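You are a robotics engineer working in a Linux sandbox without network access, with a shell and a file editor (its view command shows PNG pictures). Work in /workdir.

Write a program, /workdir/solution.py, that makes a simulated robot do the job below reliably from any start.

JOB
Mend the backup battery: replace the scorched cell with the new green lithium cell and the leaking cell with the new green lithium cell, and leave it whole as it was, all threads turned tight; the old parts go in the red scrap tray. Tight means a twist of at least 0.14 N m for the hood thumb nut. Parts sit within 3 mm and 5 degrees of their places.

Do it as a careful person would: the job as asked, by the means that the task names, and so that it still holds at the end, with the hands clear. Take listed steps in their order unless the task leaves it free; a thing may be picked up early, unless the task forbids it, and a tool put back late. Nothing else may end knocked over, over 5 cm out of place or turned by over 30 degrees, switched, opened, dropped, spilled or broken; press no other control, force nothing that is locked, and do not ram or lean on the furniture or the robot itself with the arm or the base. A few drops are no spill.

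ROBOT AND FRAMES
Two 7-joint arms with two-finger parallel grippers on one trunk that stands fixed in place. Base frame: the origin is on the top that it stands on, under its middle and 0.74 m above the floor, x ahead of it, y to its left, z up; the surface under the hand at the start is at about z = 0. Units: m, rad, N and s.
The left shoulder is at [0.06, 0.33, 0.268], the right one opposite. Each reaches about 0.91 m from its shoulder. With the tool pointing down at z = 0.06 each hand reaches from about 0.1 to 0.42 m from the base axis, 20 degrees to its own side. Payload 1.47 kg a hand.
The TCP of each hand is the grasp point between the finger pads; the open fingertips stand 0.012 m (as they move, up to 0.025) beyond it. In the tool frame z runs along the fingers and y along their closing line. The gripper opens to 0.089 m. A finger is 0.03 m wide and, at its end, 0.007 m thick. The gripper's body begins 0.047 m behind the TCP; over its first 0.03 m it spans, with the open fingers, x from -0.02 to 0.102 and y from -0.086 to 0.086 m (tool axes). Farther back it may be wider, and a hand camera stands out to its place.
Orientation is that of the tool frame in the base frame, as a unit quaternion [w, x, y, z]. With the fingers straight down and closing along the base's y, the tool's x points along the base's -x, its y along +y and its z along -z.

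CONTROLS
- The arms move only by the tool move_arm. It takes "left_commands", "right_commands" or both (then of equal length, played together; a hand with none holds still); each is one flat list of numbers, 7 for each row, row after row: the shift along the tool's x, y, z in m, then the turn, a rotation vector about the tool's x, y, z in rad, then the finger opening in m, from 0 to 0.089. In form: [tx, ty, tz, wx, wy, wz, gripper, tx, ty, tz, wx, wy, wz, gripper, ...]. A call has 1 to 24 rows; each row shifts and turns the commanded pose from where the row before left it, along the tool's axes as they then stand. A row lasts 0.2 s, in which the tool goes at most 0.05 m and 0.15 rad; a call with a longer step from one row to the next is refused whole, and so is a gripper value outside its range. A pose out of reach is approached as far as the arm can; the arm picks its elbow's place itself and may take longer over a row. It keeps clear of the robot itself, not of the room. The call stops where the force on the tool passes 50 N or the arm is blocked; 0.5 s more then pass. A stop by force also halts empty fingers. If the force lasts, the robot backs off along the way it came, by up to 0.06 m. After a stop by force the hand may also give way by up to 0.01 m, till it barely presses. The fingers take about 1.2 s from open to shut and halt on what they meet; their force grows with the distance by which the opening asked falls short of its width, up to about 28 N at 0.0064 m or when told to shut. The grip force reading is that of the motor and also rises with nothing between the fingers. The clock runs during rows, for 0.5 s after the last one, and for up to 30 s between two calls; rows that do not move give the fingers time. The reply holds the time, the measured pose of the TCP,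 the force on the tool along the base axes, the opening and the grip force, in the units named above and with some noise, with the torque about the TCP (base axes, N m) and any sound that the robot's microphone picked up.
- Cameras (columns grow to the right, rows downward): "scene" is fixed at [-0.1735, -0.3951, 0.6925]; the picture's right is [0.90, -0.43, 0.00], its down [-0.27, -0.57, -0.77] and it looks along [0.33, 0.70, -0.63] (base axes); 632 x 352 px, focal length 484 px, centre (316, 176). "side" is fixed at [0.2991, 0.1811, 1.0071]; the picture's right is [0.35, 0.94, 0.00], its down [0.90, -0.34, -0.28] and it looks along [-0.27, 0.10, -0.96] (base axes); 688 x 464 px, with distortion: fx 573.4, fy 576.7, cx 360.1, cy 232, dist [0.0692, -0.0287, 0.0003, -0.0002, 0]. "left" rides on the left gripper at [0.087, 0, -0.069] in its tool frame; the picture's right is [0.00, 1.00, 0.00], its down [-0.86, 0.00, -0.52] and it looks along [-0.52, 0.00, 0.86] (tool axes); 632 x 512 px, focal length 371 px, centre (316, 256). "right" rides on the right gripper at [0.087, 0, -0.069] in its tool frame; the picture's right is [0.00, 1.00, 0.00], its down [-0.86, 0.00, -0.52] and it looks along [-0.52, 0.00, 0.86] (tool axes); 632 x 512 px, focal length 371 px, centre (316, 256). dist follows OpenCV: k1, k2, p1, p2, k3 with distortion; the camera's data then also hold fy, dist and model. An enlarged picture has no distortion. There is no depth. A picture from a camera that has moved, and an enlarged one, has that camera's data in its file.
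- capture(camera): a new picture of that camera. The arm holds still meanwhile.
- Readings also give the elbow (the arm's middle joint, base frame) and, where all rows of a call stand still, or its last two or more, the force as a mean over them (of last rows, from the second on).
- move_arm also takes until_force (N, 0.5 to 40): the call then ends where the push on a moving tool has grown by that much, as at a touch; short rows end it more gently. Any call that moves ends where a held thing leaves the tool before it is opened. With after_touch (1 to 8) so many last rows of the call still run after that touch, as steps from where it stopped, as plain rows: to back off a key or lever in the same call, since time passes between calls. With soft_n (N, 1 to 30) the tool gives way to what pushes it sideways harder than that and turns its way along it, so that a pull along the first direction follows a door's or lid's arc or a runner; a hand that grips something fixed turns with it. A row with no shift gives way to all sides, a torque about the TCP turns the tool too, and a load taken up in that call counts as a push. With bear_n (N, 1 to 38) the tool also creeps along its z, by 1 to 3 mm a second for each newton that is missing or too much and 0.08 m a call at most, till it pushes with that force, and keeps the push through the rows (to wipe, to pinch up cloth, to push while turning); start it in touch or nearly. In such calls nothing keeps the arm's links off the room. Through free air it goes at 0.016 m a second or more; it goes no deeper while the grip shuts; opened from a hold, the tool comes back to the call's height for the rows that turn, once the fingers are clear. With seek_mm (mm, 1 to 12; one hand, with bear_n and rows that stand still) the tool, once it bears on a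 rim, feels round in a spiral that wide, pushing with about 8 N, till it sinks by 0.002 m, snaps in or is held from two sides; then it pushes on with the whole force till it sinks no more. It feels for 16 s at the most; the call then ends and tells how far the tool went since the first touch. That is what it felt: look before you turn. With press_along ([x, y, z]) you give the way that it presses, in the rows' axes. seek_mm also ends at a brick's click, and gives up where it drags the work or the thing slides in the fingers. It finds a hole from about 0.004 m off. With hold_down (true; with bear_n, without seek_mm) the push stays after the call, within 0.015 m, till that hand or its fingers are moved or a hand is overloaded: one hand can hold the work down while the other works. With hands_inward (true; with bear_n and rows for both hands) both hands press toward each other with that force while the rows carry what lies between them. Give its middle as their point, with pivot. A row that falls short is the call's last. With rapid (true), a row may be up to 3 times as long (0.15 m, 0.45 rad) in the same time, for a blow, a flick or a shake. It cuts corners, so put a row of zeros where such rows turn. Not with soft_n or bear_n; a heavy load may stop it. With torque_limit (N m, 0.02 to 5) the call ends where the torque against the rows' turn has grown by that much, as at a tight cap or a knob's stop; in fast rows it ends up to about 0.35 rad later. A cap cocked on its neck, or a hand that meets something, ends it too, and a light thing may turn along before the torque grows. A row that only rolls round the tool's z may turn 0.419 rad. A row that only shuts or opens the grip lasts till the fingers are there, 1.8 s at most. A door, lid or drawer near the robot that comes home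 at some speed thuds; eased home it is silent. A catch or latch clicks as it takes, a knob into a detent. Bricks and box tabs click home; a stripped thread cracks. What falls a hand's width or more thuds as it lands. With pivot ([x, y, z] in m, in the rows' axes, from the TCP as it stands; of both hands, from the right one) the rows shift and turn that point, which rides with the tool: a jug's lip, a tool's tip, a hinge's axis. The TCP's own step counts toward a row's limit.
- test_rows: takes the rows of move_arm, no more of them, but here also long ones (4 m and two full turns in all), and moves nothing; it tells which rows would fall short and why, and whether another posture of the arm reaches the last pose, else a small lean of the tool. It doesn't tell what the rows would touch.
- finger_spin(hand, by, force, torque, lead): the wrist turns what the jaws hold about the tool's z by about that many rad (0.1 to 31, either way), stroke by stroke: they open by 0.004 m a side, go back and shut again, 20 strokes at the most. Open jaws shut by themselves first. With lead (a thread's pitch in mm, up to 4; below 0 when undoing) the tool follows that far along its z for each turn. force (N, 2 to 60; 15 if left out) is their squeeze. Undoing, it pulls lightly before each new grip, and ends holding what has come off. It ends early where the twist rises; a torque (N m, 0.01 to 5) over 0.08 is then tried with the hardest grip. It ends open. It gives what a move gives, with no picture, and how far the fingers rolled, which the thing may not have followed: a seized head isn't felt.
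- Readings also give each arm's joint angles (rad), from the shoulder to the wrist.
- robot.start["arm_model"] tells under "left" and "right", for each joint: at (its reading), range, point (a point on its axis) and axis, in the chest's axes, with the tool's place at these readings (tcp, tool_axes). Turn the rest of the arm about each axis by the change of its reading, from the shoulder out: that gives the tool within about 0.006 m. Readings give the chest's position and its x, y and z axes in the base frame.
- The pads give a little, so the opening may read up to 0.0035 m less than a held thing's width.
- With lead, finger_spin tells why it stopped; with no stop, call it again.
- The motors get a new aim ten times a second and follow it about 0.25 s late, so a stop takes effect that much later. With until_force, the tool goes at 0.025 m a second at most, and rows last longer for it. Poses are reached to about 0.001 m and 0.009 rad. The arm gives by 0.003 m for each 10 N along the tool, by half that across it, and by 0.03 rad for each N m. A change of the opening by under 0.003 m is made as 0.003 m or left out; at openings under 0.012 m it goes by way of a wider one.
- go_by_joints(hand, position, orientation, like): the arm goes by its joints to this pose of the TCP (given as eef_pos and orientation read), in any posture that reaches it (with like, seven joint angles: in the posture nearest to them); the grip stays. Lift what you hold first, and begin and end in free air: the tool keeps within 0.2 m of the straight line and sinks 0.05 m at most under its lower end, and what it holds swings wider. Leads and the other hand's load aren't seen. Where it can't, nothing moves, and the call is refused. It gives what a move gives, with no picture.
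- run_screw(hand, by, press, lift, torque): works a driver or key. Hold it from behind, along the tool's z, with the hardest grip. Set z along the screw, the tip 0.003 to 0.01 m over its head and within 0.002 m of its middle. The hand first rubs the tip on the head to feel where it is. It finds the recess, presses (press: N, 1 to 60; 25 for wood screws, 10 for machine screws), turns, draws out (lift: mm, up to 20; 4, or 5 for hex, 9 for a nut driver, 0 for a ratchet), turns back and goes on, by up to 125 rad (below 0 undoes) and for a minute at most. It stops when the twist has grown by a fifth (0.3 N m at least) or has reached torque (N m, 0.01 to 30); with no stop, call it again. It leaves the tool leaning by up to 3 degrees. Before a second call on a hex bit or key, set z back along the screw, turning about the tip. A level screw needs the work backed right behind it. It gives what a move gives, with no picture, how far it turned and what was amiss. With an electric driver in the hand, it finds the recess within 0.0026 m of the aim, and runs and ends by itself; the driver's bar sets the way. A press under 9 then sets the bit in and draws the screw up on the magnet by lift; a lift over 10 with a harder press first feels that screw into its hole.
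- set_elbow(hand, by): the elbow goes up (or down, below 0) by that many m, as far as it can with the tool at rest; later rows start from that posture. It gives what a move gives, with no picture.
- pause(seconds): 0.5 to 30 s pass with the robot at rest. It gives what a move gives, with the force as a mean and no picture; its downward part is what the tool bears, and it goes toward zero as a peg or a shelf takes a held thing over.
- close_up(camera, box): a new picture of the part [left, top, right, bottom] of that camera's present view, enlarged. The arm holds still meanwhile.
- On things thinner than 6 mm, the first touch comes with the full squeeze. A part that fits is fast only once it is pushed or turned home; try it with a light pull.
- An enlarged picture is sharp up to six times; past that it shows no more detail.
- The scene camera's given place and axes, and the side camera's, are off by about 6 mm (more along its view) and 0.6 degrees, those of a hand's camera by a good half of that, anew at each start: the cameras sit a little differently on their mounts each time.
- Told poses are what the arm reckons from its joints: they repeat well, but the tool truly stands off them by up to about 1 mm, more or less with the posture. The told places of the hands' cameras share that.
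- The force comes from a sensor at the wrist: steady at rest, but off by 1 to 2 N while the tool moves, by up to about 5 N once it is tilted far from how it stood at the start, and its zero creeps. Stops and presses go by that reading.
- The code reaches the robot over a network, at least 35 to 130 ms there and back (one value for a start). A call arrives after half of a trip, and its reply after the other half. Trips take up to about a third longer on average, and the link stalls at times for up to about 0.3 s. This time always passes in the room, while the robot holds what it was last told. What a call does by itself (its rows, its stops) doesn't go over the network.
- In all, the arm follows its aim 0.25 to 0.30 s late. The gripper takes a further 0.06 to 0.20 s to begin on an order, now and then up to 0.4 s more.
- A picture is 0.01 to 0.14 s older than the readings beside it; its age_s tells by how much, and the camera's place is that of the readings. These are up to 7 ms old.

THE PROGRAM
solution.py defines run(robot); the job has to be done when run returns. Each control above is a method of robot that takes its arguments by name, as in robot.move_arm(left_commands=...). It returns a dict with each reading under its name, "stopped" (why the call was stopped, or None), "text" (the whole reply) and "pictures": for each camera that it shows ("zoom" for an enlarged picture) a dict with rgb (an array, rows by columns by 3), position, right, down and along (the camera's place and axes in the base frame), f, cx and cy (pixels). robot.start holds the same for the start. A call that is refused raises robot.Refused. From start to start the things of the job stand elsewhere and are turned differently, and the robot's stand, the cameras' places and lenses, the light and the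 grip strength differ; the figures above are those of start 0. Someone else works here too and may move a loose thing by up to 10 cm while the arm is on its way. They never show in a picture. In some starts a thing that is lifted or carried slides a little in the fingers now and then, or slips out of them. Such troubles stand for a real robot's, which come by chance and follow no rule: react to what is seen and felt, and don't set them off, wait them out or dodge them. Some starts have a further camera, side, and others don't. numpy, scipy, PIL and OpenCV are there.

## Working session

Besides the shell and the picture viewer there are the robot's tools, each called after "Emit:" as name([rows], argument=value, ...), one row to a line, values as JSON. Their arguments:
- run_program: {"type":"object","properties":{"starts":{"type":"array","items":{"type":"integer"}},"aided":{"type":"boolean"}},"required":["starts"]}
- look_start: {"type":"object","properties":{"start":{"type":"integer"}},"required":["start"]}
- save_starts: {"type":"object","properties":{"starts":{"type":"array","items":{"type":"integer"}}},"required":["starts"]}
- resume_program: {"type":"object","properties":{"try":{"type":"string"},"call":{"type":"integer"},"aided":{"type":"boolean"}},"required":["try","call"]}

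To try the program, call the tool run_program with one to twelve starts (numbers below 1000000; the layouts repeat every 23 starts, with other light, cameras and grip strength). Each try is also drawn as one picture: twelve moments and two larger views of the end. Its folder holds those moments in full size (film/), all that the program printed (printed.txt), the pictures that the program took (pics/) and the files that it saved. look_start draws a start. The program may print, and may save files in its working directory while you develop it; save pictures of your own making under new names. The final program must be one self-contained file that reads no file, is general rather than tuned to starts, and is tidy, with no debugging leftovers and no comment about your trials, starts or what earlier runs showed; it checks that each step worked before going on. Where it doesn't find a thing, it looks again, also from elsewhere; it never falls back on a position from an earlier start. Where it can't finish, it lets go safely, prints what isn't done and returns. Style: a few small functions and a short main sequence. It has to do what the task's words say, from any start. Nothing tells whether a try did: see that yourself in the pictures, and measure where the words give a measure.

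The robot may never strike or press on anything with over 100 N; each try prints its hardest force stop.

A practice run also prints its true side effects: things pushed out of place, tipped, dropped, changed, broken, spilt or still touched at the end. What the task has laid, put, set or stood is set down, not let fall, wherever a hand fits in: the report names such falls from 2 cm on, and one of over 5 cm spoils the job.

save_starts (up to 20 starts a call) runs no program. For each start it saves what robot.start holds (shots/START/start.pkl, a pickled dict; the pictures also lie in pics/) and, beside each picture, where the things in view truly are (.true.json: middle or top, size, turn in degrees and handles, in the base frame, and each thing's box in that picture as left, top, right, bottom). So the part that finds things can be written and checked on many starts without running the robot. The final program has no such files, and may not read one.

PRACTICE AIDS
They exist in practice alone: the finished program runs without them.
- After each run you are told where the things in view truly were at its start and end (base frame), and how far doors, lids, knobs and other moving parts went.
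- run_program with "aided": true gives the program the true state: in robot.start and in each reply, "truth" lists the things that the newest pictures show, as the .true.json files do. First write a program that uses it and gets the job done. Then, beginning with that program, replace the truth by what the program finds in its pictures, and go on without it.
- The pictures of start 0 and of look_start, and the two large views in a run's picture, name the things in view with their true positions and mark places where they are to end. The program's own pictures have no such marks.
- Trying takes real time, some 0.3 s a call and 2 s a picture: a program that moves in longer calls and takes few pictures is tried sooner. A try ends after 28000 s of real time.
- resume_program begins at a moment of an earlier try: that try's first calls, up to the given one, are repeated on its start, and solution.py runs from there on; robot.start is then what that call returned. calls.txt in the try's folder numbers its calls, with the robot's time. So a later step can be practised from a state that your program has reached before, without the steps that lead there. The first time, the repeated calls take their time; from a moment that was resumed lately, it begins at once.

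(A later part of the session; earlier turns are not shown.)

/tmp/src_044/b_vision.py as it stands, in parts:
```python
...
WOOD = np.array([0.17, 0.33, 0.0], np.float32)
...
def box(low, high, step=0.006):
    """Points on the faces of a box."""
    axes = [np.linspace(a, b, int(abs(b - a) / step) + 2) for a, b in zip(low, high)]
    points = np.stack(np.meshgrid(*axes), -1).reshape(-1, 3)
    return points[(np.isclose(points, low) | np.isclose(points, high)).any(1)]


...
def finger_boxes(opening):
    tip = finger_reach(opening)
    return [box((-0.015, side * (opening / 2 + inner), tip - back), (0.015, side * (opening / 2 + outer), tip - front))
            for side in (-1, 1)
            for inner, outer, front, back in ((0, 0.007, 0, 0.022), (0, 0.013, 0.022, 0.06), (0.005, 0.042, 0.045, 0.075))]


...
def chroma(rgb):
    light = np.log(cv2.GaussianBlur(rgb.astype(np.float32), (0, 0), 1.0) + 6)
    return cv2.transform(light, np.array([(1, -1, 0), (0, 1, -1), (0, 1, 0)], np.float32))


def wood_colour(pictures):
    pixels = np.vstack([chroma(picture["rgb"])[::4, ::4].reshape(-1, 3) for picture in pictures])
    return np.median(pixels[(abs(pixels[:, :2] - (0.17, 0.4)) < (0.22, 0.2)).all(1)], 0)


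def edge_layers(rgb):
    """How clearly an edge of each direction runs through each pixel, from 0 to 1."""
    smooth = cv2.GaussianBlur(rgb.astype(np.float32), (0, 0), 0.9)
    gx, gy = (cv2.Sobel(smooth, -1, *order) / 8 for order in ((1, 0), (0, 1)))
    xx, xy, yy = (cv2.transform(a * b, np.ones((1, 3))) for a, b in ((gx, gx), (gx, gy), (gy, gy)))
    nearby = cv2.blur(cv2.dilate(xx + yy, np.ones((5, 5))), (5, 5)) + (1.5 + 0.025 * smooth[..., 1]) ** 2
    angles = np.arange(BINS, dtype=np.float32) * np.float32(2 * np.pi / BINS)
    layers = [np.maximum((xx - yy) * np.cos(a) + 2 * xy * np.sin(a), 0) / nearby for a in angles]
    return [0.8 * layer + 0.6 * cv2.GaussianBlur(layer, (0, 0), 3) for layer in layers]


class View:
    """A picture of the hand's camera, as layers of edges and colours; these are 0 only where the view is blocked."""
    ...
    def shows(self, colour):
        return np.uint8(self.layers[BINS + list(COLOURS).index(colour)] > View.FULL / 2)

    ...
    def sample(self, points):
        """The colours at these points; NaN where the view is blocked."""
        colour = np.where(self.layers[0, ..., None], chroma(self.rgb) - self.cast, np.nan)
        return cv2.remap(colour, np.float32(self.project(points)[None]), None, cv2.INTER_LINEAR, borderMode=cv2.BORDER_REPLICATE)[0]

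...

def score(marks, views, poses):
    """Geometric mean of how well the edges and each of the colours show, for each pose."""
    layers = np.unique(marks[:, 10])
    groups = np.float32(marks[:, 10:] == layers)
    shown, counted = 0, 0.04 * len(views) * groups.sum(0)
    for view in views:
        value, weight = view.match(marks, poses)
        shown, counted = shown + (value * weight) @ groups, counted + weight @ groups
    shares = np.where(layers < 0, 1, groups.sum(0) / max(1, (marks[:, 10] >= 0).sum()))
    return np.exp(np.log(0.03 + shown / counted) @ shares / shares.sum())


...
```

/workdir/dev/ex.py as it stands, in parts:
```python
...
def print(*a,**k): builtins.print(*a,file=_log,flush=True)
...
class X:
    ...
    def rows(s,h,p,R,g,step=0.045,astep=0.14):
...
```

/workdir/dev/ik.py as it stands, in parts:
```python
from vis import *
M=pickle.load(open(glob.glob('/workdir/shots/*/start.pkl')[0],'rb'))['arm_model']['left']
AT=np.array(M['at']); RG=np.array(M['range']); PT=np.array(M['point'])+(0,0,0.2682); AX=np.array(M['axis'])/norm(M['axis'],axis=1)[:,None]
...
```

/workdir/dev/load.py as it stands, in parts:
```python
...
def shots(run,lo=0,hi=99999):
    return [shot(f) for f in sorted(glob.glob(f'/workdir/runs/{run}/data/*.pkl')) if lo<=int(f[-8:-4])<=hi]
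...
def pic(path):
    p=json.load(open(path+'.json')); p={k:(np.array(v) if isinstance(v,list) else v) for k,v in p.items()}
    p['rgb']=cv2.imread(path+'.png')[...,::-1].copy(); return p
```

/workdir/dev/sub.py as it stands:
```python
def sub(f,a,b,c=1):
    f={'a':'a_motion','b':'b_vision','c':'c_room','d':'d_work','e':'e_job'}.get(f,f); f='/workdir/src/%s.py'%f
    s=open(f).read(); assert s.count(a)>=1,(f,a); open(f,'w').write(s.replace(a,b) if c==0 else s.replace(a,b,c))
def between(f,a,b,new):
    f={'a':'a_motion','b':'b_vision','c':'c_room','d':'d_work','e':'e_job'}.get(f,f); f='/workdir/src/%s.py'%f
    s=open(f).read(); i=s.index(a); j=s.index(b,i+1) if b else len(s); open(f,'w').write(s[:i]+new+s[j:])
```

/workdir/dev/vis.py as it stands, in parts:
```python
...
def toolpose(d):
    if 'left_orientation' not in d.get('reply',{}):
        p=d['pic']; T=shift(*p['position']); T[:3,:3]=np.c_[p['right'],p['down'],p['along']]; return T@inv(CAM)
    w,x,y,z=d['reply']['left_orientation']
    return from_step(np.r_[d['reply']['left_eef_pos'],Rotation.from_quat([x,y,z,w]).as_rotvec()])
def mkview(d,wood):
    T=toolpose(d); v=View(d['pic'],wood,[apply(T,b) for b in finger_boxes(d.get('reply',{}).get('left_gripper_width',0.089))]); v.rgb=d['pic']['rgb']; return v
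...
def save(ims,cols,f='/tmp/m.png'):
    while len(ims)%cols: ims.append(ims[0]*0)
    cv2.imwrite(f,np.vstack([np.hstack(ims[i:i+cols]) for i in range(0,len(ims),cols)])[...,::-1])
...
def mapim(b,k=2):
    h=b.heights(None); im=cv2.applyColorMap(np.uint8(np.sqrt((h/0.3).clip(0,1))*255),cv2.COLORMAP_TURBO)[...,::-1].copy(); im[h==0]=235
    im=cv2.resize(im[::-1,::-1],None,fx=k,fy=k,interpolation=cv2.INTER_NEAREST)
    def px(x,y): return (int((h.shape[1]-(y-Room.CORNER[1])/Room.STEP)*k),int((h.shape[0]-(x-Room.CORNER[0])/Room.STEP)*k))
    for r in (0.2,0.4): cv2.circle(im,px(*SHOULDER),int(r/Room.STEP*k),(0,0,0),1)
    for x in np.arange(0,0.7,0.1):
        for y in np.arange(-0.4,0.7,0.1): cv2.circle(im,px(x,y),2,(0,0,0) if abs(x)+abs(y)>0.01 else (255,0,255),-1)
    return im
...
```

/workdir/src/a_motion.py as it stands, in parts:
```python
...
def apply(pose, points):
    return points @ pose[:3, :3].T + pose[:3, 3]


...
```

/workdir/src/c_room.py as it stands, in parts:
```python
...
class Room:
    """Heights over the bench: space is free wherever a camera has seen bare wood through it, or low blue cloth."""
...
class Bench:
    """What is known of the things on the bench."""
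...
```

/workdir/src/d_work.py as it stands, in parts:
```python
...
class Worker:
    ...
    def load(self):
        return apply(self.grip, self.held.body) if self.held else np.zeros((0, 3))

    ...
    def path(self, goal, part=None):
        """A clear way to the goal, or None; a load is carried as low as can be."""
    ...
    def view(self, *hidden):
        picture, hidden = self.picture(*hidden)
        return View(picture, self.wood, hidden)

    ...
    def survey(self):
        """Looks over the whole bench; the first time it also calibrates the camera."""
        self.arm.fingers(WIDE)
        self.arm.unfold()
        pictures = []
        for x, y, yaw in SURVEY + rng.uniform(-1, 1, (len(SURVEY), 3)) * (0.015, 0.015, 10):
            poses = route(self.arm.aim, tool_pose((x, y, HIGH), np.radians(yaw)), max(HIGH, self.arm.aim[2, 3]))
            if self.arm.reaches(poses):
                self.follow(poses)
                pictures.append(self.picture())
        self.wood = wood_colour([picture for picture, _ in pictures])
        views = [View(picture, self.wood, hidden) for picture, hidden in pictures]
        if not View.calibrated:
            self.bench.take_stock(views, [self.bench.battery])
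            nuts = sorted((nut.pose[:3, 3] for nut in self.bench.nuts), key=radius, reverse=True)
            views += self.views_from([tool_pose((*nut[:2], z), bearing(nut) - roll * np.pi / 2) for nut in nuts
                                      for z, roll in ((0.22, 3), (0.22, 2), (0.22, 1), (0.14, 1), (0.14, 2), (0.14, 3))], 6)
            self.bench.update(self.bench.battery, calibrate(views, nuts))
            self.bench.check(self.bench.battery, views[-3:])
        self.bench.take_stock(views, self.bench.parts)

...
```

```bash
cd /workdir && cat dev/load.py dev/vis.py; cat /tmp/t1.py | head -50
```

```text
import pickle,glob,sys,numpy as np,cv2,json
def shot(f):
    d=pickle.load(open(f,'rb')); d['file']=f; d['n']=int(f[-8:-4])
    if 'png' in d['pic']: d['pic']['rgb']=cv2.imdecode(d['pic']['png'],1)
    return d
def shots(run,lo=0,hi=99999):
    return [shot(f) for f in sorted(glob.glob(f'/workdir/runs/{run}/data/*.pkl')) if lo<=int(f[-8:-4])<=hi]
def source(*names):
    return '\n'.join(open(f).read() for f in sorted(glob.glob('/workdir/src/*.py')) if not names or f.split('/')[-1][0] in names)
def pic(path):
    p=json.load(open(path+'.json')); p={k:(np.array(v) if isinstance(v,list) else v) for k,v in p.items()}
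    p['rgb']=cv2.imread(path+'.png')[...,::-1].copy(); return p
from load import *
def note(*a): print(*[np.round(x,4 if np.max(np.abs(x))<1 else 2) if isinstance(x,(float,np.ndarray,np.floating)) else x for x in a])
exec(source(),globals())
CAM=shift(0.087,0,-0.069); CAM[:3,:3]=np.array([[0,1,0],[-0.8557,0,-0.5175],[-0.5175,0,0.8557]]).T
def toolpose(d):
    if 'left_orientation' not in d.get('reply',{}):
        p=d['pic']; T=shift(*p['position']); T[:3,:3]=np.c_[p['right'],p['down'],p['along']]; return T@inv(CAM)
    w,x,y,z=d['reply']['left_orientation']
    return from_step(np.r_[d['reply']['left_eef_pos'],Rotation.from_quat([x,y,z,w]).as_rotvec()])
def mkview(d,wood):
    T=toolpose(d); v=View(d['pic'],wood,[apply(T,b) for b in finger_boxes(d.get('reply',{}).get('left_gripper_width',0.089))]); v.rgb=d['pic']['rgb']; return v
def truth(S,name):
    o={}
    for d in S:
        for t in d['truth'] or []:
            if name in t['name'] and 'centre' in t: o[tuple(t['centre'])]=t
    return list(o.values())
def draw(v,items,size=None,scale=3):
    im=v.rgb.copy(); im[v.layers[0]==0]//=2; im[v.layers[0]==0,2]+=60
    im=cv2.resize(im,None,fx=scale,fy=scale,interpolation=cv2.INTER_CUBIC); allp=[]
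    for marks,pose in items:
        val,w=v.match(marks,pose[None]); T=inv(v.told@View.mount)@pose
        p=apply(T,marks[:,:3]); a=np.cross(p,marks[:,3:6]@T[:3,:3].T); px=np.stack(v.pixels(*(p+marks[:,9:10]*a/norm(a,axis=1,keepdims=True)).T),-1)
        for q,m,x,ww in zip(px,marks,val[0],w[0]):
            if ww>0.2:
                allp.append(q); c=((0,255,255) if x>0.4 else (255,0,255)) if m[10]<0 else ((0,0,255) if x>0.5 else (255,255,0))
                cv2.circle(im,tuple(((q+.5)*scale*16-8).astype(int)),24,c,-1,cv2.LINE_AA,4)
    if size:
        c=(np.mean(allp,0)*scale if allp else np.array([316,256])*scale)
        im=cv2.getRectSubPix(im,size,tuple(map(float,c)))
    return im
def save(ims,cols,f='/tmp/m.png'):
    while len(ims)%cols: ims.append(ims[0]*0)
    cv2.imwrite(f,np.vstack([np.hstack(ims[i:i+cols]) for i in range(0,len(ims),cols)])[...,::-1])
def bench_of(run,i):
    s=pickle.load(open(f'/workdir/runs/{run}/data/after_{i:02d}.pk','rb')); b=Bench()
    for q,d in zip(b.parts,s['parts']): q.pose,q.mounted,q.seat=d['pose'],d['mounted'],d['seat']
    b.room=Room([]); b.room.heights=s['heights']; View.mount=s['mount']; return b,s
def mapim(b,k=2):
    h=b.heights(None); im=cv2.applyColorMap(np.uint8(np.sqrt((h/0.3).clip(0,1))*255),cv2.COLORMAP_TURBO)[...,::-1].copy(); im[h==0]=235
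    im=cv2.resize(im[::-1,::-1],None,fx=k,fy=k,interpolation=cv2.INTER_NEAREST)
    def px(x,y): return (int((h.shape[1]-(y-Room.CORNER[1])/Room.STEP)*k),int((h.shape[0]-(x-Room.CORNER[0])/Room.STEP)*k))
    for r in (0.2,0.4): cv2.circle(im,px(*SHOULDER),int(r/Room.STEP*k),(0,0,0),1)
    for x in np.arange(0,0.7,0.1):
        for y in np.arange(-0.4,0.7,0.1): cv2.circle(im,px(x,y),2,(0,0,0) if abs(x)+abs(y)>0.01 else (255,0,255),-1)
    return im
def state_view(d):
    st=d['state']; View.mount=st['mount']; b=Bench()
    for q,(k,p,m,s) in zip(b.parts,st['parts']): q.pose,q.mounted,q.seat=p,m,s
    return mkview(d,WOOD if st['wood'] is None else st['wood']),b
import sys; sys.path.insert(0,'/workdir/dev')
from fake import *
import vis
n0=vis.note
vis.note=lambda *a: n0(*[str(x)[:34] for x in a[:7]]) if a[0]=='find' else None
def first(run):
    S=shots(run,0,50); S=[d for d in S if toolpose(d)[2,3]>0.3][:10]; wood=wood_colour([d['pic'] for d in S]); return [mkview(d,wood) for d in S]
for run,lo,hi,name in (('038_start110',113,168,'green'),('034_start36',469,505,'hood'),('030_start5',215,480,'nut'),('030_start17',894,935,'board'),('035_start111',1161,1200,'nut'),('034_start36',183,230,'nut'),('037_start26',246,300,'nut'),('037_start35',171,212,'nut'),('038_start36',330,371,'hood')):
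    S=shots(run,lo,hi); tag=S[0]['tag']; S=[d for d in S if toolpose(d)[2,3]>0.3][:10]; fv=first(run); vs=[state_view(x)[0] for x in S]; v,b=state_view(S[-1]); b.first_views=fv
    if name=='hood': b.hood.pose=None
    for p in b.parts:
        if p.pose is None: p.lost=True; print(run,'missing',p.kind)
    t=time.time(); b.take_stock(vs,[p for p in b.parts if p.pose is None]); print('  ',round(time.time()-t,1),[ t['centre'] for t in truth(S,name)])
```

```bash
cd /workdir/dev && cat > /tmp/t7.py <<'E'
import sys; sys.path.insert(0,'/workdir/dev')
from vis import *
S=shots('050_start142',0,36); wood=wood_colour([d['pic'] for d in S]); print(wood,len(S))
vs=[mkview(d,wood) for d in S]
ims=[]
for v in vs[1:5]:
    a=v.rgb.copy(); b=np.dstack([v.shows('wood')*255,v.shows('grey')*255,v.shows('blue')*255]).astype(np.uint8)
    ims+=[cv2.resize(a,(474,384)),cv2.resize(b,(474,384))]
b=Bench(); b.room=Room(vs); m=cv2.resize(mapim(b),(474,384)); ims.append(m)
save(ims,3)
for v in vs[1:5]:
    c=chroma(v.rgb)-v.cast
    for p in [(0.302,0.164,0.094),(0.31,0.18,0.094),(0.36,0.25,0),(0.2,0.08,0)]: print(np.round(v.sample(np.array([p]))[0],2),end=' ')
    print()
E
python3 /tmp/t7.py
```

```text
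[0.37775183 0.31084633 4.8507814 ] 9
[0.16 0.32 0.11] [0.16 0.32 0.1 ] [ 0.32  0.58 -0.16] [ 0.33  0.59 -0.23] 
[nan nan nan] [nan nan nan] [nan nan nan] [ 0.35  0.6  -0.36] 
[nan nan nan] [nan nan nan] [nan nan nan] [ 0.36  0.63 -0.36] 
[0.16 0.31 0.05] [0.16 0.32 0.05] [ 0.34  0.58 -0.37] [ 0.35  0.6  -0.36] 
```

View /tmp/m.png

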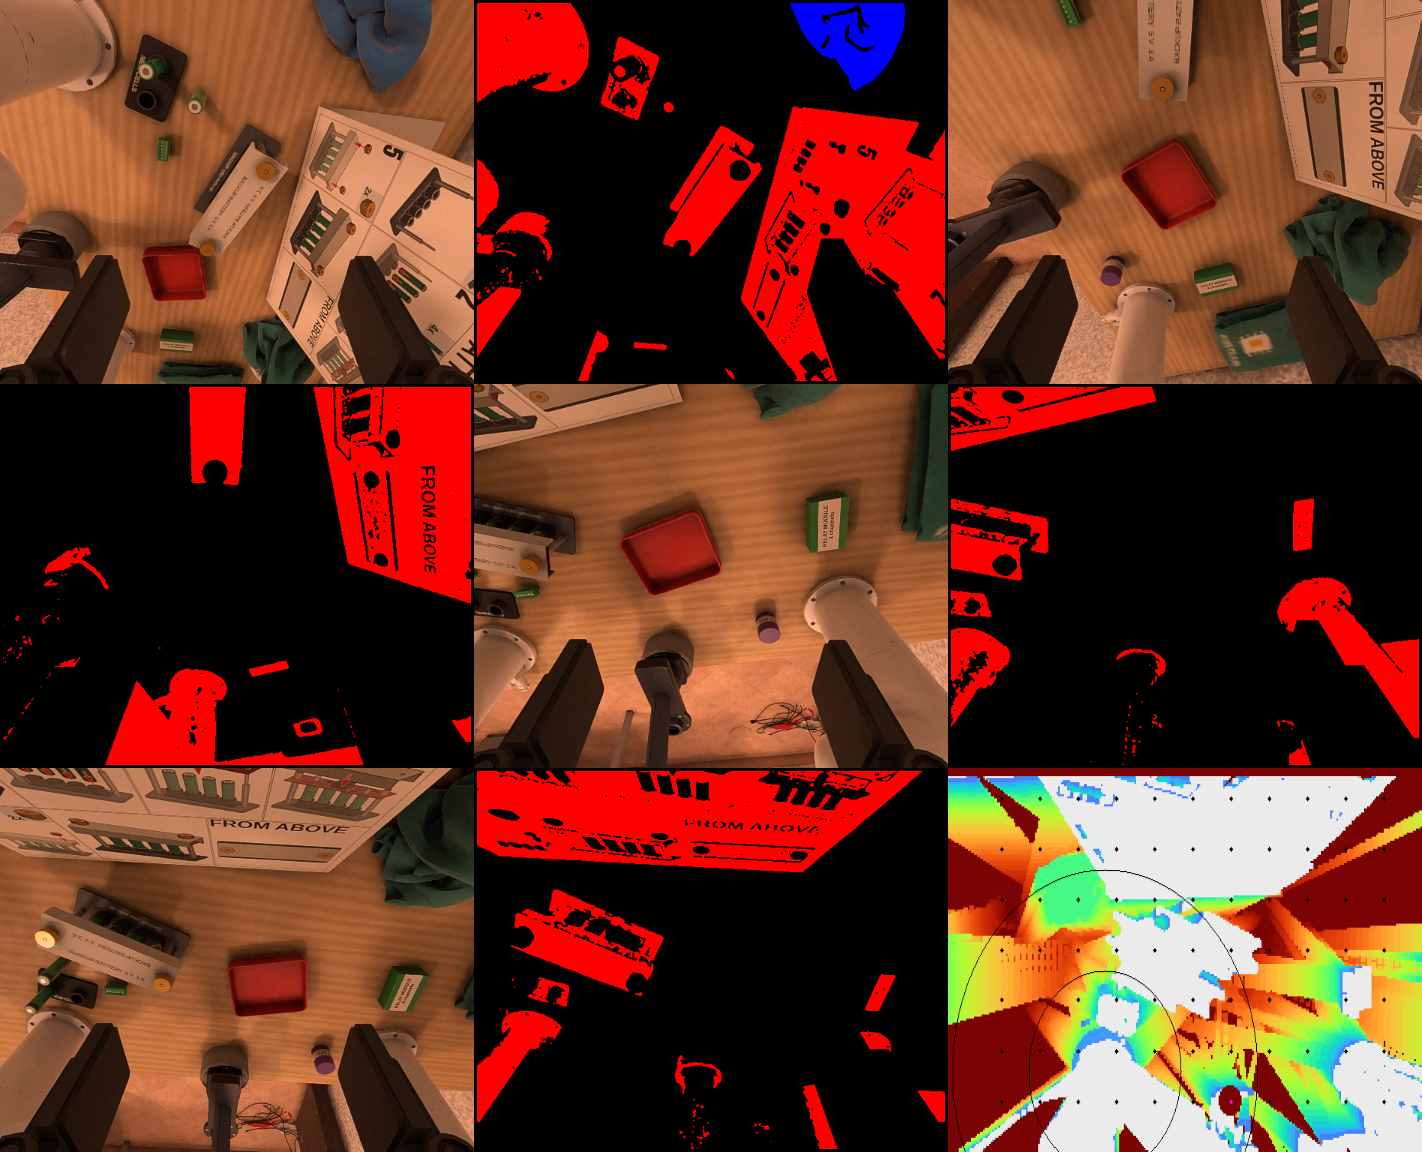

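Emit:
save_starts(starts=[300,301,302,303,304,305,306,307,308,309,310,311,312,313,314,315,316,317,318,319])

```text
shots/300: start.pkl, pics/000_scene.true.json, pics/000_right.true.json, pics/000_left.true.json, pics/000_side.true.json
shots/301: start.pkl, pics/000_scene.true.json, pics/000_right.true.json, pics/000_left.true.json, pics/000_side.true.json
shots/302: start.pkl, pics/000_scene.true.json, pics/000_right.true.json, pics/000_left.true.json, pics/000_side.true.json
shots/303: start.pkl, pics/000_scene.true.json, pics/000_right.true.json, pics/000_left.true.json, pics/000_side.true.json
shots/304: start.pkl, pics/000_scene.true.json, pics/000_right.true.json, pics/000_left.true.json, pics/000_side.true.json
shots/305: start.pkl, pics/000_scene.true.json, pics/000_right.true.json, pics/000_left.true.json, pics/000_side.true.json
shots/306: start.pkl, pics/000_scene.true.json, pics/000_right.true.json, pics/000_left.true.json, pics/000_side.true.json
shots/307: start.pkl, pics/000_scene.true.json, pics/000_right.true.json, pics/000_left.true.json, pics/000_side.true.json
shots/308: start.pkl, pics/000_scene.true.json, pics/000_right.true.json, pics/000_left.true.json, pics/000_side.true.json
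shots/309: start.pkl, pics/000_scene.true.json, pics/000_right.true.json, pics/000_left.true.json, pics/000_side.true.json
shots/310: start.pkl, pics/000_scene.true.json, pics/000_right.true.json, pics/000_left.true.json, pics/000_side.true.json
shots/311: start.pkl, pics/000_scene.true.json, pics/000_right.true.json, pics/000_left.true.json, pics/000_side.true.json
shots/312: start.pkl, pics/000_scene.true.json, pics/000_right.true.json, pics/000_left.true.json, pics/000_side.true.json
shots/313: start.pkl, pics/000_scene.true.json, pics/000_right.true.json, pics/000_left.true.json, pics/000_side.true.json
shots/314: start.pkl, pics/000_scene.true.json, pics/000_right.true.json, pics/000_left.true.json, pics/000_side.true.json
shots/315: start.pkl, pics/000_scene.true.json, pics/000_right.true.json, pics/000_left.true.json, pics/000_side.true.json
shots/316: start.pkl, pics/000_scene.true.json, pics/000_right.true.json, pics/000_left.true.json, pics/000_side.true.json
shots/317: start.pkl, pics/000_scene.true.json, pics/000_right.true.json, pics/000_left.true.json, pics/000_side.true.json
shots/318: start.pkl, pics/000_scene.true.json, pics/000_right.true.json, pics/000_left.true.json, pics/000_side.true.json
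shots/319: start.pkl, pics/000_scene.true.json, pics/000_right.true.json, pics/000_left.true.json, pics/000_side.true.json
```

```bash
cd /workdir && ls shots | tr '\n' ' '; ls shots/300 shots/300/pics
```

```text
0 1 10 11 12 13 14 15 16 17 18 19 2 20 21 22 3 300 301 302 303 304 305 306 307 308 309 310 311 312 313 314 315 316 317 318 319 4 5 6 7 8 9 shots/300:
pics
start.pkl

shots/300/pics:
000_left.json
000_left.png
000_left.true.json
000_right.json
000_right.png
000_right.true.json
000_scene.json
000_scene.png
000_scene.true.json
000_side.json
000_side.png
000_side.true.json
```

Emit:
save_starts(starts=[320,321,322,323,324,325,326,327,328,329,330,331,332,333,334,335,336,337,338,339])

```text
shots/320: start.pkl, pics/000_scene.true.json, pics/000_right.true.json, pics/000_left.true.json, pics/000_side.true.json
shots/321: start.pkl, pics/000_scene.true.json, pics/000_right.true.json, pics/000_left.true.json, pics/000_side.true.json
shots/322: start.pkl, pics/000_scene.true.json, pics/000_right.true.json, pics/000_left.true.json, pics/000_side.true.json
shots/323: start.pkl, pics/000_scene.true.json, pics/000_right.true.json, pics/000_left.true.json, pics/000_side.true.json
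shots/324: start.pkl, pics/000_scene.true.json, pics/000_right.true.json, pics/000_left.true.json, pics/000_side.true.json
shots/325: start.pkl, pics/000_scene.true.json, pics/000_right.true.json, pics/000_left.true.json, pics/000_side.true.json
shots/326: start.pkl, pics/000_scene.true.json, pics/000_right.true.json, pics/000_left.true.json, pics/000_side.true.json
shots/327: start.pkl, pics/000_scene.true.json, pics/000_right.true.json, pics/000_left.true.json, pics/000_side.true.json
shots/328: start.pkl, pics/000_scene.true.json, pics/000_right.true.json, pics/000_left.true.json, pics/000_side.true.json
shots/329: start.pkl, pics/000_scene.true.json, pics/000_right.true.json, pics/000_left.true.json, pics/000_side.true.json
shots/330: start.pkl, pics/000_scene.true.json, pics/000_right.true.json, pics/000_left.true.json, pics/000_side.true.json
shots/331: start.pkl, pics/000_scene.true.json, pics/000_right.true.json, pics/000_left.true.json, pics/000_side.true.json
shots/332: start.pkl, pics/000_scene.true.json, pics/000_right.true.json, pics/000_left.true.json, pics/000_side.true.json
shots/333: start.pkl, pics/000_scene.true.json, pics/000_right.true.json, pics/000_left.true.json, pics/000_side.true.json
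shots/334: start.pkl, pics/000_scene.true.json, pics/000_right.true.json, pics/000_left.true.json, pics/000_side.true.json
shots/335: start.pkl, pics/000_scene.true.json, pics/000_right.true.json, pics/000_left.true.json, pics/000_side.true.json
shots/336: start.pkl, pics/000_scene.true.json, pics/000_right.true.json, pics/000_left.true.json, pics/000_side.true.json
shots/337: start.pkl, pics/000_scene.true.json, pics/000_right.true.json, pics/000_left.true.json, pics/000_side.true.json
shots/338: start.pkl, pics/000_scene.true.json, pics/000_right.true.json, pics/000_left.true.json, pics/000_side.true.json
shots/339: start.pkl, pics/000_scene.true.json, pics/000_right.true.json, pics/000_left.true.json, pics/000_side.true.json
```

Emit:
save_starts(starts=[340,341,342,343,344,345,346,347,348,349,350,351,352,353,354,355,356,357,358,359])

```text
shots/340: start.pkl, pics/000_scene.true.json, pics/000_right.true.json, pics/000_left.true.json, pics/000_side.true.json
shots/341: start.pkl, pics/000_scene.true.json, pics/000_right.true.json, pics/000_left.true.json, pics/000_side.true.json
shots/342: start.pkl, pics/000_scene.true.json, pics/000_right.true.json, pics/000_left.true.json, pics/000_side.true.json
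shots/343: start.pkl, pics/000_scene.true.json, pics/000_right.true.json, pics/000_left.true.json, pics/000_side.true.json
shots/344: start.pkl, pics/000_scene.true.json, pics/000_right.true.json, pics/000_left.true.json, pics/000_side.true.json
shots/345: start.pkl, pics/000_scene.true.json, pics/000_right.true.json, pics/000_left.true.json, pics/000_side.true.json
shots/346: start.pkl, pics/000_scene.true.json, pics/000_right.true.json, pics/000_left.true.json, pics/000_side.true.json
shots/347: start.pkl, pics/000_scene.true.json, pics/000_right.true.json, pics/000_left.true.json, pics/000_side.true.json
shots/348: start.pkl, pics/000_scene.true.json, pics/000_right.true.json, pics/000_left.true.json, pics/000_side.true.json
shots/349: start.pkl, pics/000_scene.true.json, pics/000_right.true.json, pics/000_left.true.json, pics/000_side.true.json
shots/350: start.pkl, pics/000_scene.true.json, pics/000_right.true.json, pics/000_left.true.json, pics/000_side.true.json
shots/351: start.pkl, pics/000_scene.true.json, pics/000_right.true.json, pics/000_left.true.json, pics/000_side.true.json
shots/352: start.pkl, pics/000_scene.true.json, pics/000_right.true.json, pics/000_left.true.json, pics/000_side.true.json
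shots/353: start.pkl, pics/000_scene.true.json, pics/000_right.true.json, pics/000_left.true.json, pics/000_side.true.json
shots/354: start.pkl, pics/000_scene.true.json, pics/000_right.true.json, pics/000_left.true.json, pics/000_side.true.json
shots/355: start.pkl, pics/000_scene.true.json, pics/000_right.true.json, pics/000_left.true.json, pics/000_side.true.json
shots/356: start.pkl, pics/000_scene.true.json, pics/000_right.true.json, pics/000_left.true.json, pics/000_side.true.json
shots/357: start.pkl, pics/000_scene.true.json, pics/000_right.true.json, pics/000_left.true.json, pics/000_side.true.json
shots/358: start.pkl, pics/000_scene.true.json, pics/000_right.true.json, pics/000_left.true.json, pics/000_side.true.json
shots/359: start.pkl, pics/000_scene.true.json, pics/000_right.true.json, pics/000_left.true.json, pics/000_side.true.json
```

```bash
cd /workdir/dev && cat > /tmp/t8.py <<'E'
import sys; sys.path.insert(0,'/workdir/dev')
from vis import *
import os
ims=[];rows=[]
for n in sorted(map(int,os.listdir('/workdir/shots'))):
    if n<300: continue
    s=pickle.load(open(f'/workdir/shots/{n}/start.pkl','rb')); p=s['pictures']['left']
    v=View(p,WOOD); pts=box((0.12,0.2,0),(0.36,0.6,0),0.01); c=v.sample(pts); r=np.nanmedian(c,0)
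    g=p['rgb'][...,1].astype(np.float32); lap=cv2.Laplacian(g,-1); noise=np.median(abs(lap))
    rows.append((n,*r,noise,np.percentile(abs(cv2.Laplacian(cv2.GaussianBlur(g,(0,0),0.8),-1)),99.7)/g.mean()*100))
    im=cv2.resize(p['rgb'],(158,128),interpolation=cv2.INTER_AREA); cv2.putText(im,str(n),(2,14),0,0.5,(255,255,0),1); ims.append(im)
save(ims,10)
R=np.array(rows)
for k,name in enumerate(('r/g','g/b','light','noise','sharp'),1):
    o=R[np.argsort(R[:,k])]; print(name,[(int(a[0]),round(a[k],2)) for a in np.r_[o[:4],o[len(o)//2:len(o)//2+1],o[-4:]].tolist()])
E
python3 /tmp/t8.py
```

```text
r/g [(324, 0.09), (314, 0.1), (306, 0.11), (302, 0.12), (313, 0.16), (331, 0.22), (333, 0.23), (316, 0.24), (321, 0.25)]
g/b [(302, 0.23), (352, 0.24), (306, 0.25), (318, 0.25), (349, 0.32), (350, 0.37), (323, 0.37), (321, 0.38), (310, 0.39)]
light [(312, 4.36), (328, 4.55), (306, 4.56), (305, 4.62), (330, 4.81), (322, 4.99), (358, 4.99), (356, 5.03), (314, 5.17)]
noise [(303, 2.0), (307, 2.0), (310, 2.0), (309, 2.0), (306, 3.0), (325, 6.0), (305, 6.0), (352, 6.0), (356, 6.0)]
sharp [(314, 16.08), (316, 18.0), (337, 18.16), (339, 18.21), (359, 31.13), (336, 45.05), (340, 46.89), (344, 52.98), (306, 54.5)]
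```

View /tmp/m.png

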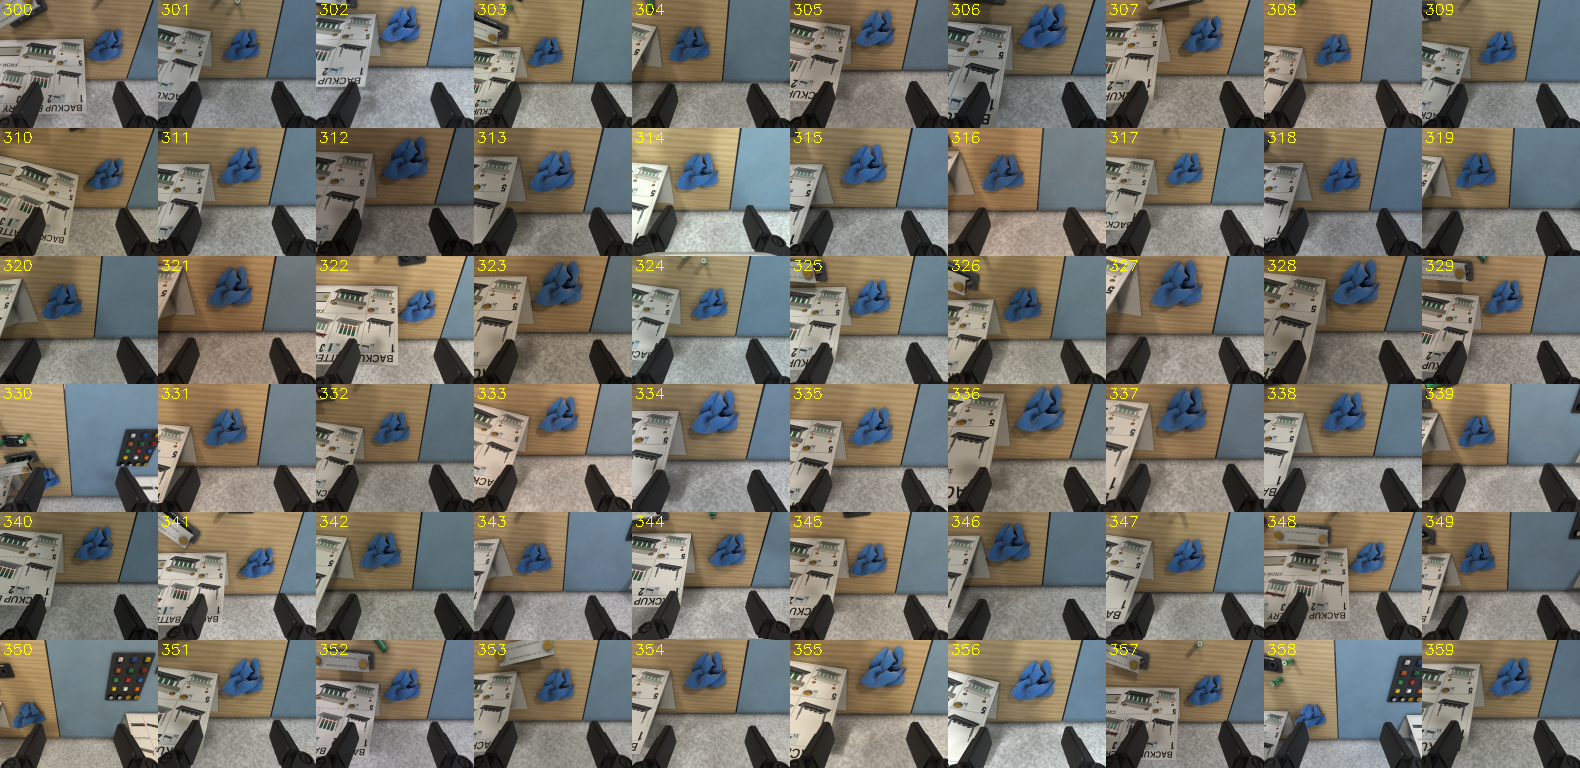

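```bash
cd /workdir/dev && cat > /tmp/t9.py <<'E'
import sys; sys.path.insert(0,'/workdir/dev')
from vis import *
import os
np.set_printoptions(precision=2,suppress=True,linewidth=200)
R={}
P=[]
for n in sorted(map(int,os.listdir('/workdir/shots'))):
    s=pickle.load(open(f'/workdir/shots/{n}/start.pkl','rb'))
    P.append((n,*s['left_eef_pos'],*s['right_eef_pos']))
    if n in(330,350,358): print(n,s['left_eef_pos'],s['left_orientation'],s['left_joint angles'],s['right_eef_pos'],s['right_orientation'])
    for cam,p in s['pictures'].items():
        c=chroma(p['rgb'])[::4,::4].reshape(-1,3); R.setdefault(cam,[]).append((n,*np.median(c,0)))
for cam,r in R.items():
    r=np.array(r)
    for k in (1,2,3):
        o=r[np.argsort(r[:,k])]; print(cam,k,[(int(a[0]),round(a[k],2)) for a in np.r_[o[:2],o[len(o)//2:len(o)//2+1],o[-2:]].tolist()])
P=np.array(P); print(P[:,1:].min(0),P[:,1:].max(0)); print(P[P[:,1]<0.2]); print(P[P[:,4]<0.2])
E
python3 /tmp/t9.py; ls ../runs/050_start142/pics | head -6; for r in ../runs/0[345]*/; do python3 - "$r" <<'E'
import sys,pickle,glob
f=sorted(glob.glob(sys.argv[1]+'data/after_00.pk'))
if f:
    w=pickle.load(open(f[0],'rb'))['wood']; print(sys.argv[1][12:-1],'%.2f %.2f %.1f'%tuple(w),end=' | ')
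E
done
```

```text
330 [0.068, 0.7307, 0.3313] [0.0, 0.0, 1.0, 0.0] [-1.511, -0.267, -0.033, 2.021, -0.009, 1.386, 1.599] [0.4629, 0.0163, 0.335] [0.001, -0.003, 1.0, 0.0]
350 [0.199, 0.7057, 0.3539] [0.0, -0.003, 1.0, 0.001] [-1.721, -0.291, 0.424, 1.951, 0.119, 1.457, 1.822] [0.3897, 0.0385, 0.3237] [0.0, 0.0, 1.0, 0.0]
358 [0.1859, 0.7104, 0.3596] [0.0, 0.0, 1.0, 0.0] [-1.635, -0.276, 0.325, 1.932, 0.087, 1.471, 1.812] [0.4619, 0.0208, 0.3327] [-0.001, -0.001, 1.0, 0.0]
scene 1 [(306, -0.05), (1, -0.04), (318, 0.04), (331, 0.11), (310, 0.12)]
scene 2 [(358, -0.01), (343, -0.0), (342, 0.06), (336, 0.14), (310, 0.2)]
scene 3 [(345, 4.67), (337, 4.67), (308, 4.88), (348, 5.14), (303, 5.24)]
right 1 [(324, -0.05), (358, -0.03), (319, 0.04), (303, 0.11), (333, 0.14)]
right 2 [(358, 0.01), (343, 0.01), (300, 0.08), (323, 0.15), (303, 0.16)]
right 3 [(323, 4.5), (359, 4.52), (340, 4.78), (0, 5.04), (326, 5.16)]
left 1 [(0, -0.06), (17, -0.05), (353, 0.03), (316, 0.1), (321, 0.12)]
left 2 [(358, -0.03), (302, -0.02), (304, 0.06), (323, 0.13), (310, 0.15)]
left 3 [(312, 4.45), (16, 4.61), (17, 4.84), (0, 5.09), (314, 5.13)]
side 1 [(335, -0.02), (359, -0.02), (345, 0.05), (331, 0.22), (16, 0.23)]
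side 2 [(335, 0.01), (318, 0.01), (302, 0.09), (331, 0.17), (16, 0.2)]
side 3 [(306, 4.49), (334, 4.63), (301, 4.89), (2, 5.05), (12, 5.13)]
[ 0.07  0.29  0.26  0.32 -0.04  0.26] [0.46 0.73 0.37 0.54 0.09 0.37]
[[ 13.     0.19   0.71   0.36   0.39   0.05   0.29]
 [330.     0.07   0.73   0.33   0.46   0.02   0.34]
 [350.     0.2    0.71   0.35   0.39   0.04   0.32]
 [358.     0.19   0.71   0.36   0.46   0.02   0.33]]
[]
000_left.json
000_left.png
000_right.json
000_right.png
000_scene.json
000_scene.png
start16 0.20 0.33 4.7 | start17 0.09 0.26 5.0 | start19 0.10 0.29 4.9 | start20 0.17 0.35 4.7 | start5 0.14 0.25 4.9 | start7 0.18 0.32 5.0 | start53 0.20 0.33 4.8 | start76 0.17 0.31 4.8 | start93 0.18 0.31 4.7 | start99 0.14 0.31 4.8 | start26 0.14 0.30 4.9 | start35 0.15 0.35 4.7 | start36 0.23 0.35 4.9 | start47 0.13 0.25 4.9 | start26 0.14 0.30 4.9 | start35 0.15 0.35 4.8 | start36 0.23 0.35 4.9 | start47 0.13 0.25 4.9 | start76 0.17 0.31 4.8 | start103 0.17 0.31 4.9 | start106 0.14 0.29 4.7 | start111 0.18 0.31 4.8 | start100 0.17 0.27 4.9 | start101 0.21 0.33 4.8 | start102 0.16 0.31 5.0 | start104 0.19 0.32 4.7 | start105 0.19 0.23 4.8 | start108 0.14 0.32 4.8 | start109 0.15 0.28 5.1 | start108 0.14 0.32 4.8 | start109 0.15 0.28 5.1 | start122 0.24 0.34 4.6 | start26 0.14 0.30 4.9 | start35 0.15 0.35 4.7 | start36 0.23 0.35 4.9 | start47 0.13 0.25 4.9 | start53 0.20 0.33 4.8 | start109 0.15 0.28 5.1 | start110 0.15 0.31 4.9 | start26 0.14 0.30 4.9 | start35 0.15 0.35 4.7 | start36 0.23 0.35 4.9 | start49 0.22 0.35 4.7 | start110 0.15 0.31 4.9 | start110 0.15 0.31 4.9 | start49 0.22 0.35 4.7 | start49 0.22 0.35 4.7 | start35 0.15 0.35 4.7 | start120 0.20 0.30 4.9 | start121 0.19 0.32 4.8 | start130 0.16 0.33 4.8 | start131 0.18 0.30 5.0 | start132 0.14 0.28 4.8 | start133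 0.16 0.27 4.8 | start134 0.16 0.30 4.9 | start137 0.16 0.28 4.9 | start137 0.16 0.28 4.9 | start132 0.14 0.28 4.8 | start132 0.14 0.28 4.8 | start132 0.14 0.28 4.8 | start138 0.14 0.33 4.9 | start139 0.09 0.23 4.8 | start140 0.15 0.26 4.9 | start141 0.25 0.36 4.7 | start145 0.07 0.27 4.9 | start146 0.21 0.34 4.6 | start147 0.19 0.32 4.8 | 
```

View /workdir/runs/050_start142/film.png

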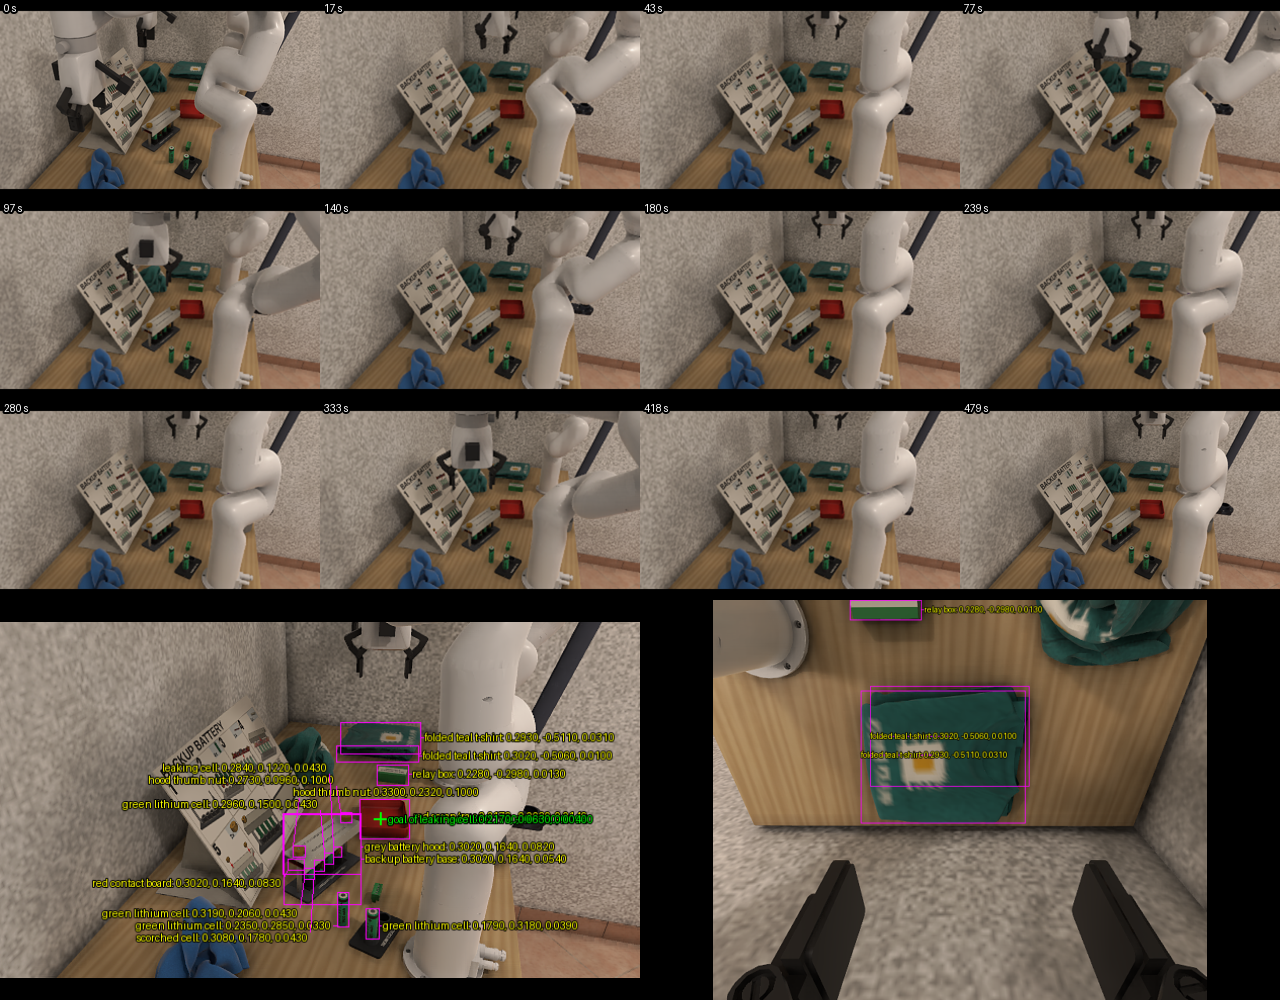

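```bash
cd /workdir && PYTHONPATH=dev python3 - <<'E'
from sub import *
between('b','def wood_colour(pictures):','def edge_layers','')
sub('b','def score(marks, views, poses):','''def wood_colour(pictures):
    """The colour of the bare bench, which tells the camera's colour cast."""
    views, ground = [View(picture, WOOD, hidden) for picture, hidden in pictures], box((0.1, -0.3, 0), (0.4, 0.55, 0), 0.01)
    rough = np.nanmedian(np.vstack([view.sample(ground) for view in views]), 0)
    pixels = np.vstack([chroma(view.rgb)[::4, ::4].reshape(-1, 3) for view in views])
    return np.median(pixels[(abs(pixels - rough)[:, :2] < 0.13).all(1)], 0)


def score(marks, views, poses):''')
sub('d','wood_colour([picture for picture, _ in pictures])','wood_colour(pictures)')
E
sed -n '/^def chroma/,/^def edge_layers/p' src/b_vision.py
cd dev && cat > /tmp/t10.py <<'E'
import sys; sys.path.insert(0,'/workdir/dev')
from vis import *
def hid(d):
    T=toolpose(d); return d['pic'],[apply(T,b) for b in finger_boxes(d.get('reply',{}).get('left_gripper_width',0.089))]
np.set_printoptions(precision=3,suppress=True)
p=pic('/workdir/runs/050_start142/pics/000_left'); print('first picture',np.nanmedian(View(p,WOOD).sample(box((0.12,0.2,0),(0.36,0.6,0),0.01)),0))
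for lo in (0,37,150,258): print(lo,wood_colour([hid(d) for d in shots('050_start142',lo,lo+36)]))
for r in sorted(glob.glob('/workdir/runs/0[45][04]_*')):
    f=r+'/data/after_00.pk'
    if os.path.exists(f) if (os:=__import__('os')) else 0:
        run=r.split('/')[-1]; S=[d for d in shots(run,0,40) if toolpose(d)[2,3]>0.3][:10]
        if S: t=time.time() if (time:=__import__('time')) else 0; w=wood_colour([hid(d) for d in S]); print(run,w-pickle.load(open(f,'rb'))['wood'],round(time.time()-t,2))
E
python3 /tmp/t10.py
```

```text
def chroma(rgb):
    light = np.log(cv2.GaussianBlur(rgb.astype(np.float32), (0, 0), 1.0) + 6)
    return cv2.transform(light, np.array([(1, -1, 0), (0, 1, -1), (0, 1, 0)], np.float32))


def edge_layers(rgb):
first picture [0.535 0.579 4.561]
0 [0.533 0.567 4.56 ]
37 [0.533 0.566 4.573]
150 [0.535 0.57  4.523]
258 [0.533 0.568 4.552]
044_start120 [ 0.001 -0.004  0.004] 2.39
044_start121 [ 0.    -0.001  0.001] 2.63
044_start130 [ 0.    -0.     0.003] 2.44
044_start131 [ 0.    -0.001  0.   ] 2.77
044_start132 [ 0.001 -0.003 -0.002] 2.1
044_start133 [-0.    -0.003  0.   ] 2.39
044_start134 [ 0.001 -0.002 -0.001] 1.91
044_start137 [ 0.001 -0.003 -0.   ] 1.45
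050_start138 [ 0.001 -0.002  0.004] 1.84
050_start139 [-0.003 -0.009  0.021] 1.7
050_start140 [ 0.    -0.006  0.005] 1.01
050_start141 [-0.001  0.004 -0.006] 1.32
050_start145 [-0.001 -0.004 -0.   ] 1.05
050_start146 [-0.001  0.002 -0.002] 0.97
050_start147 [ 0.    -0.     0.001] 1.09
```

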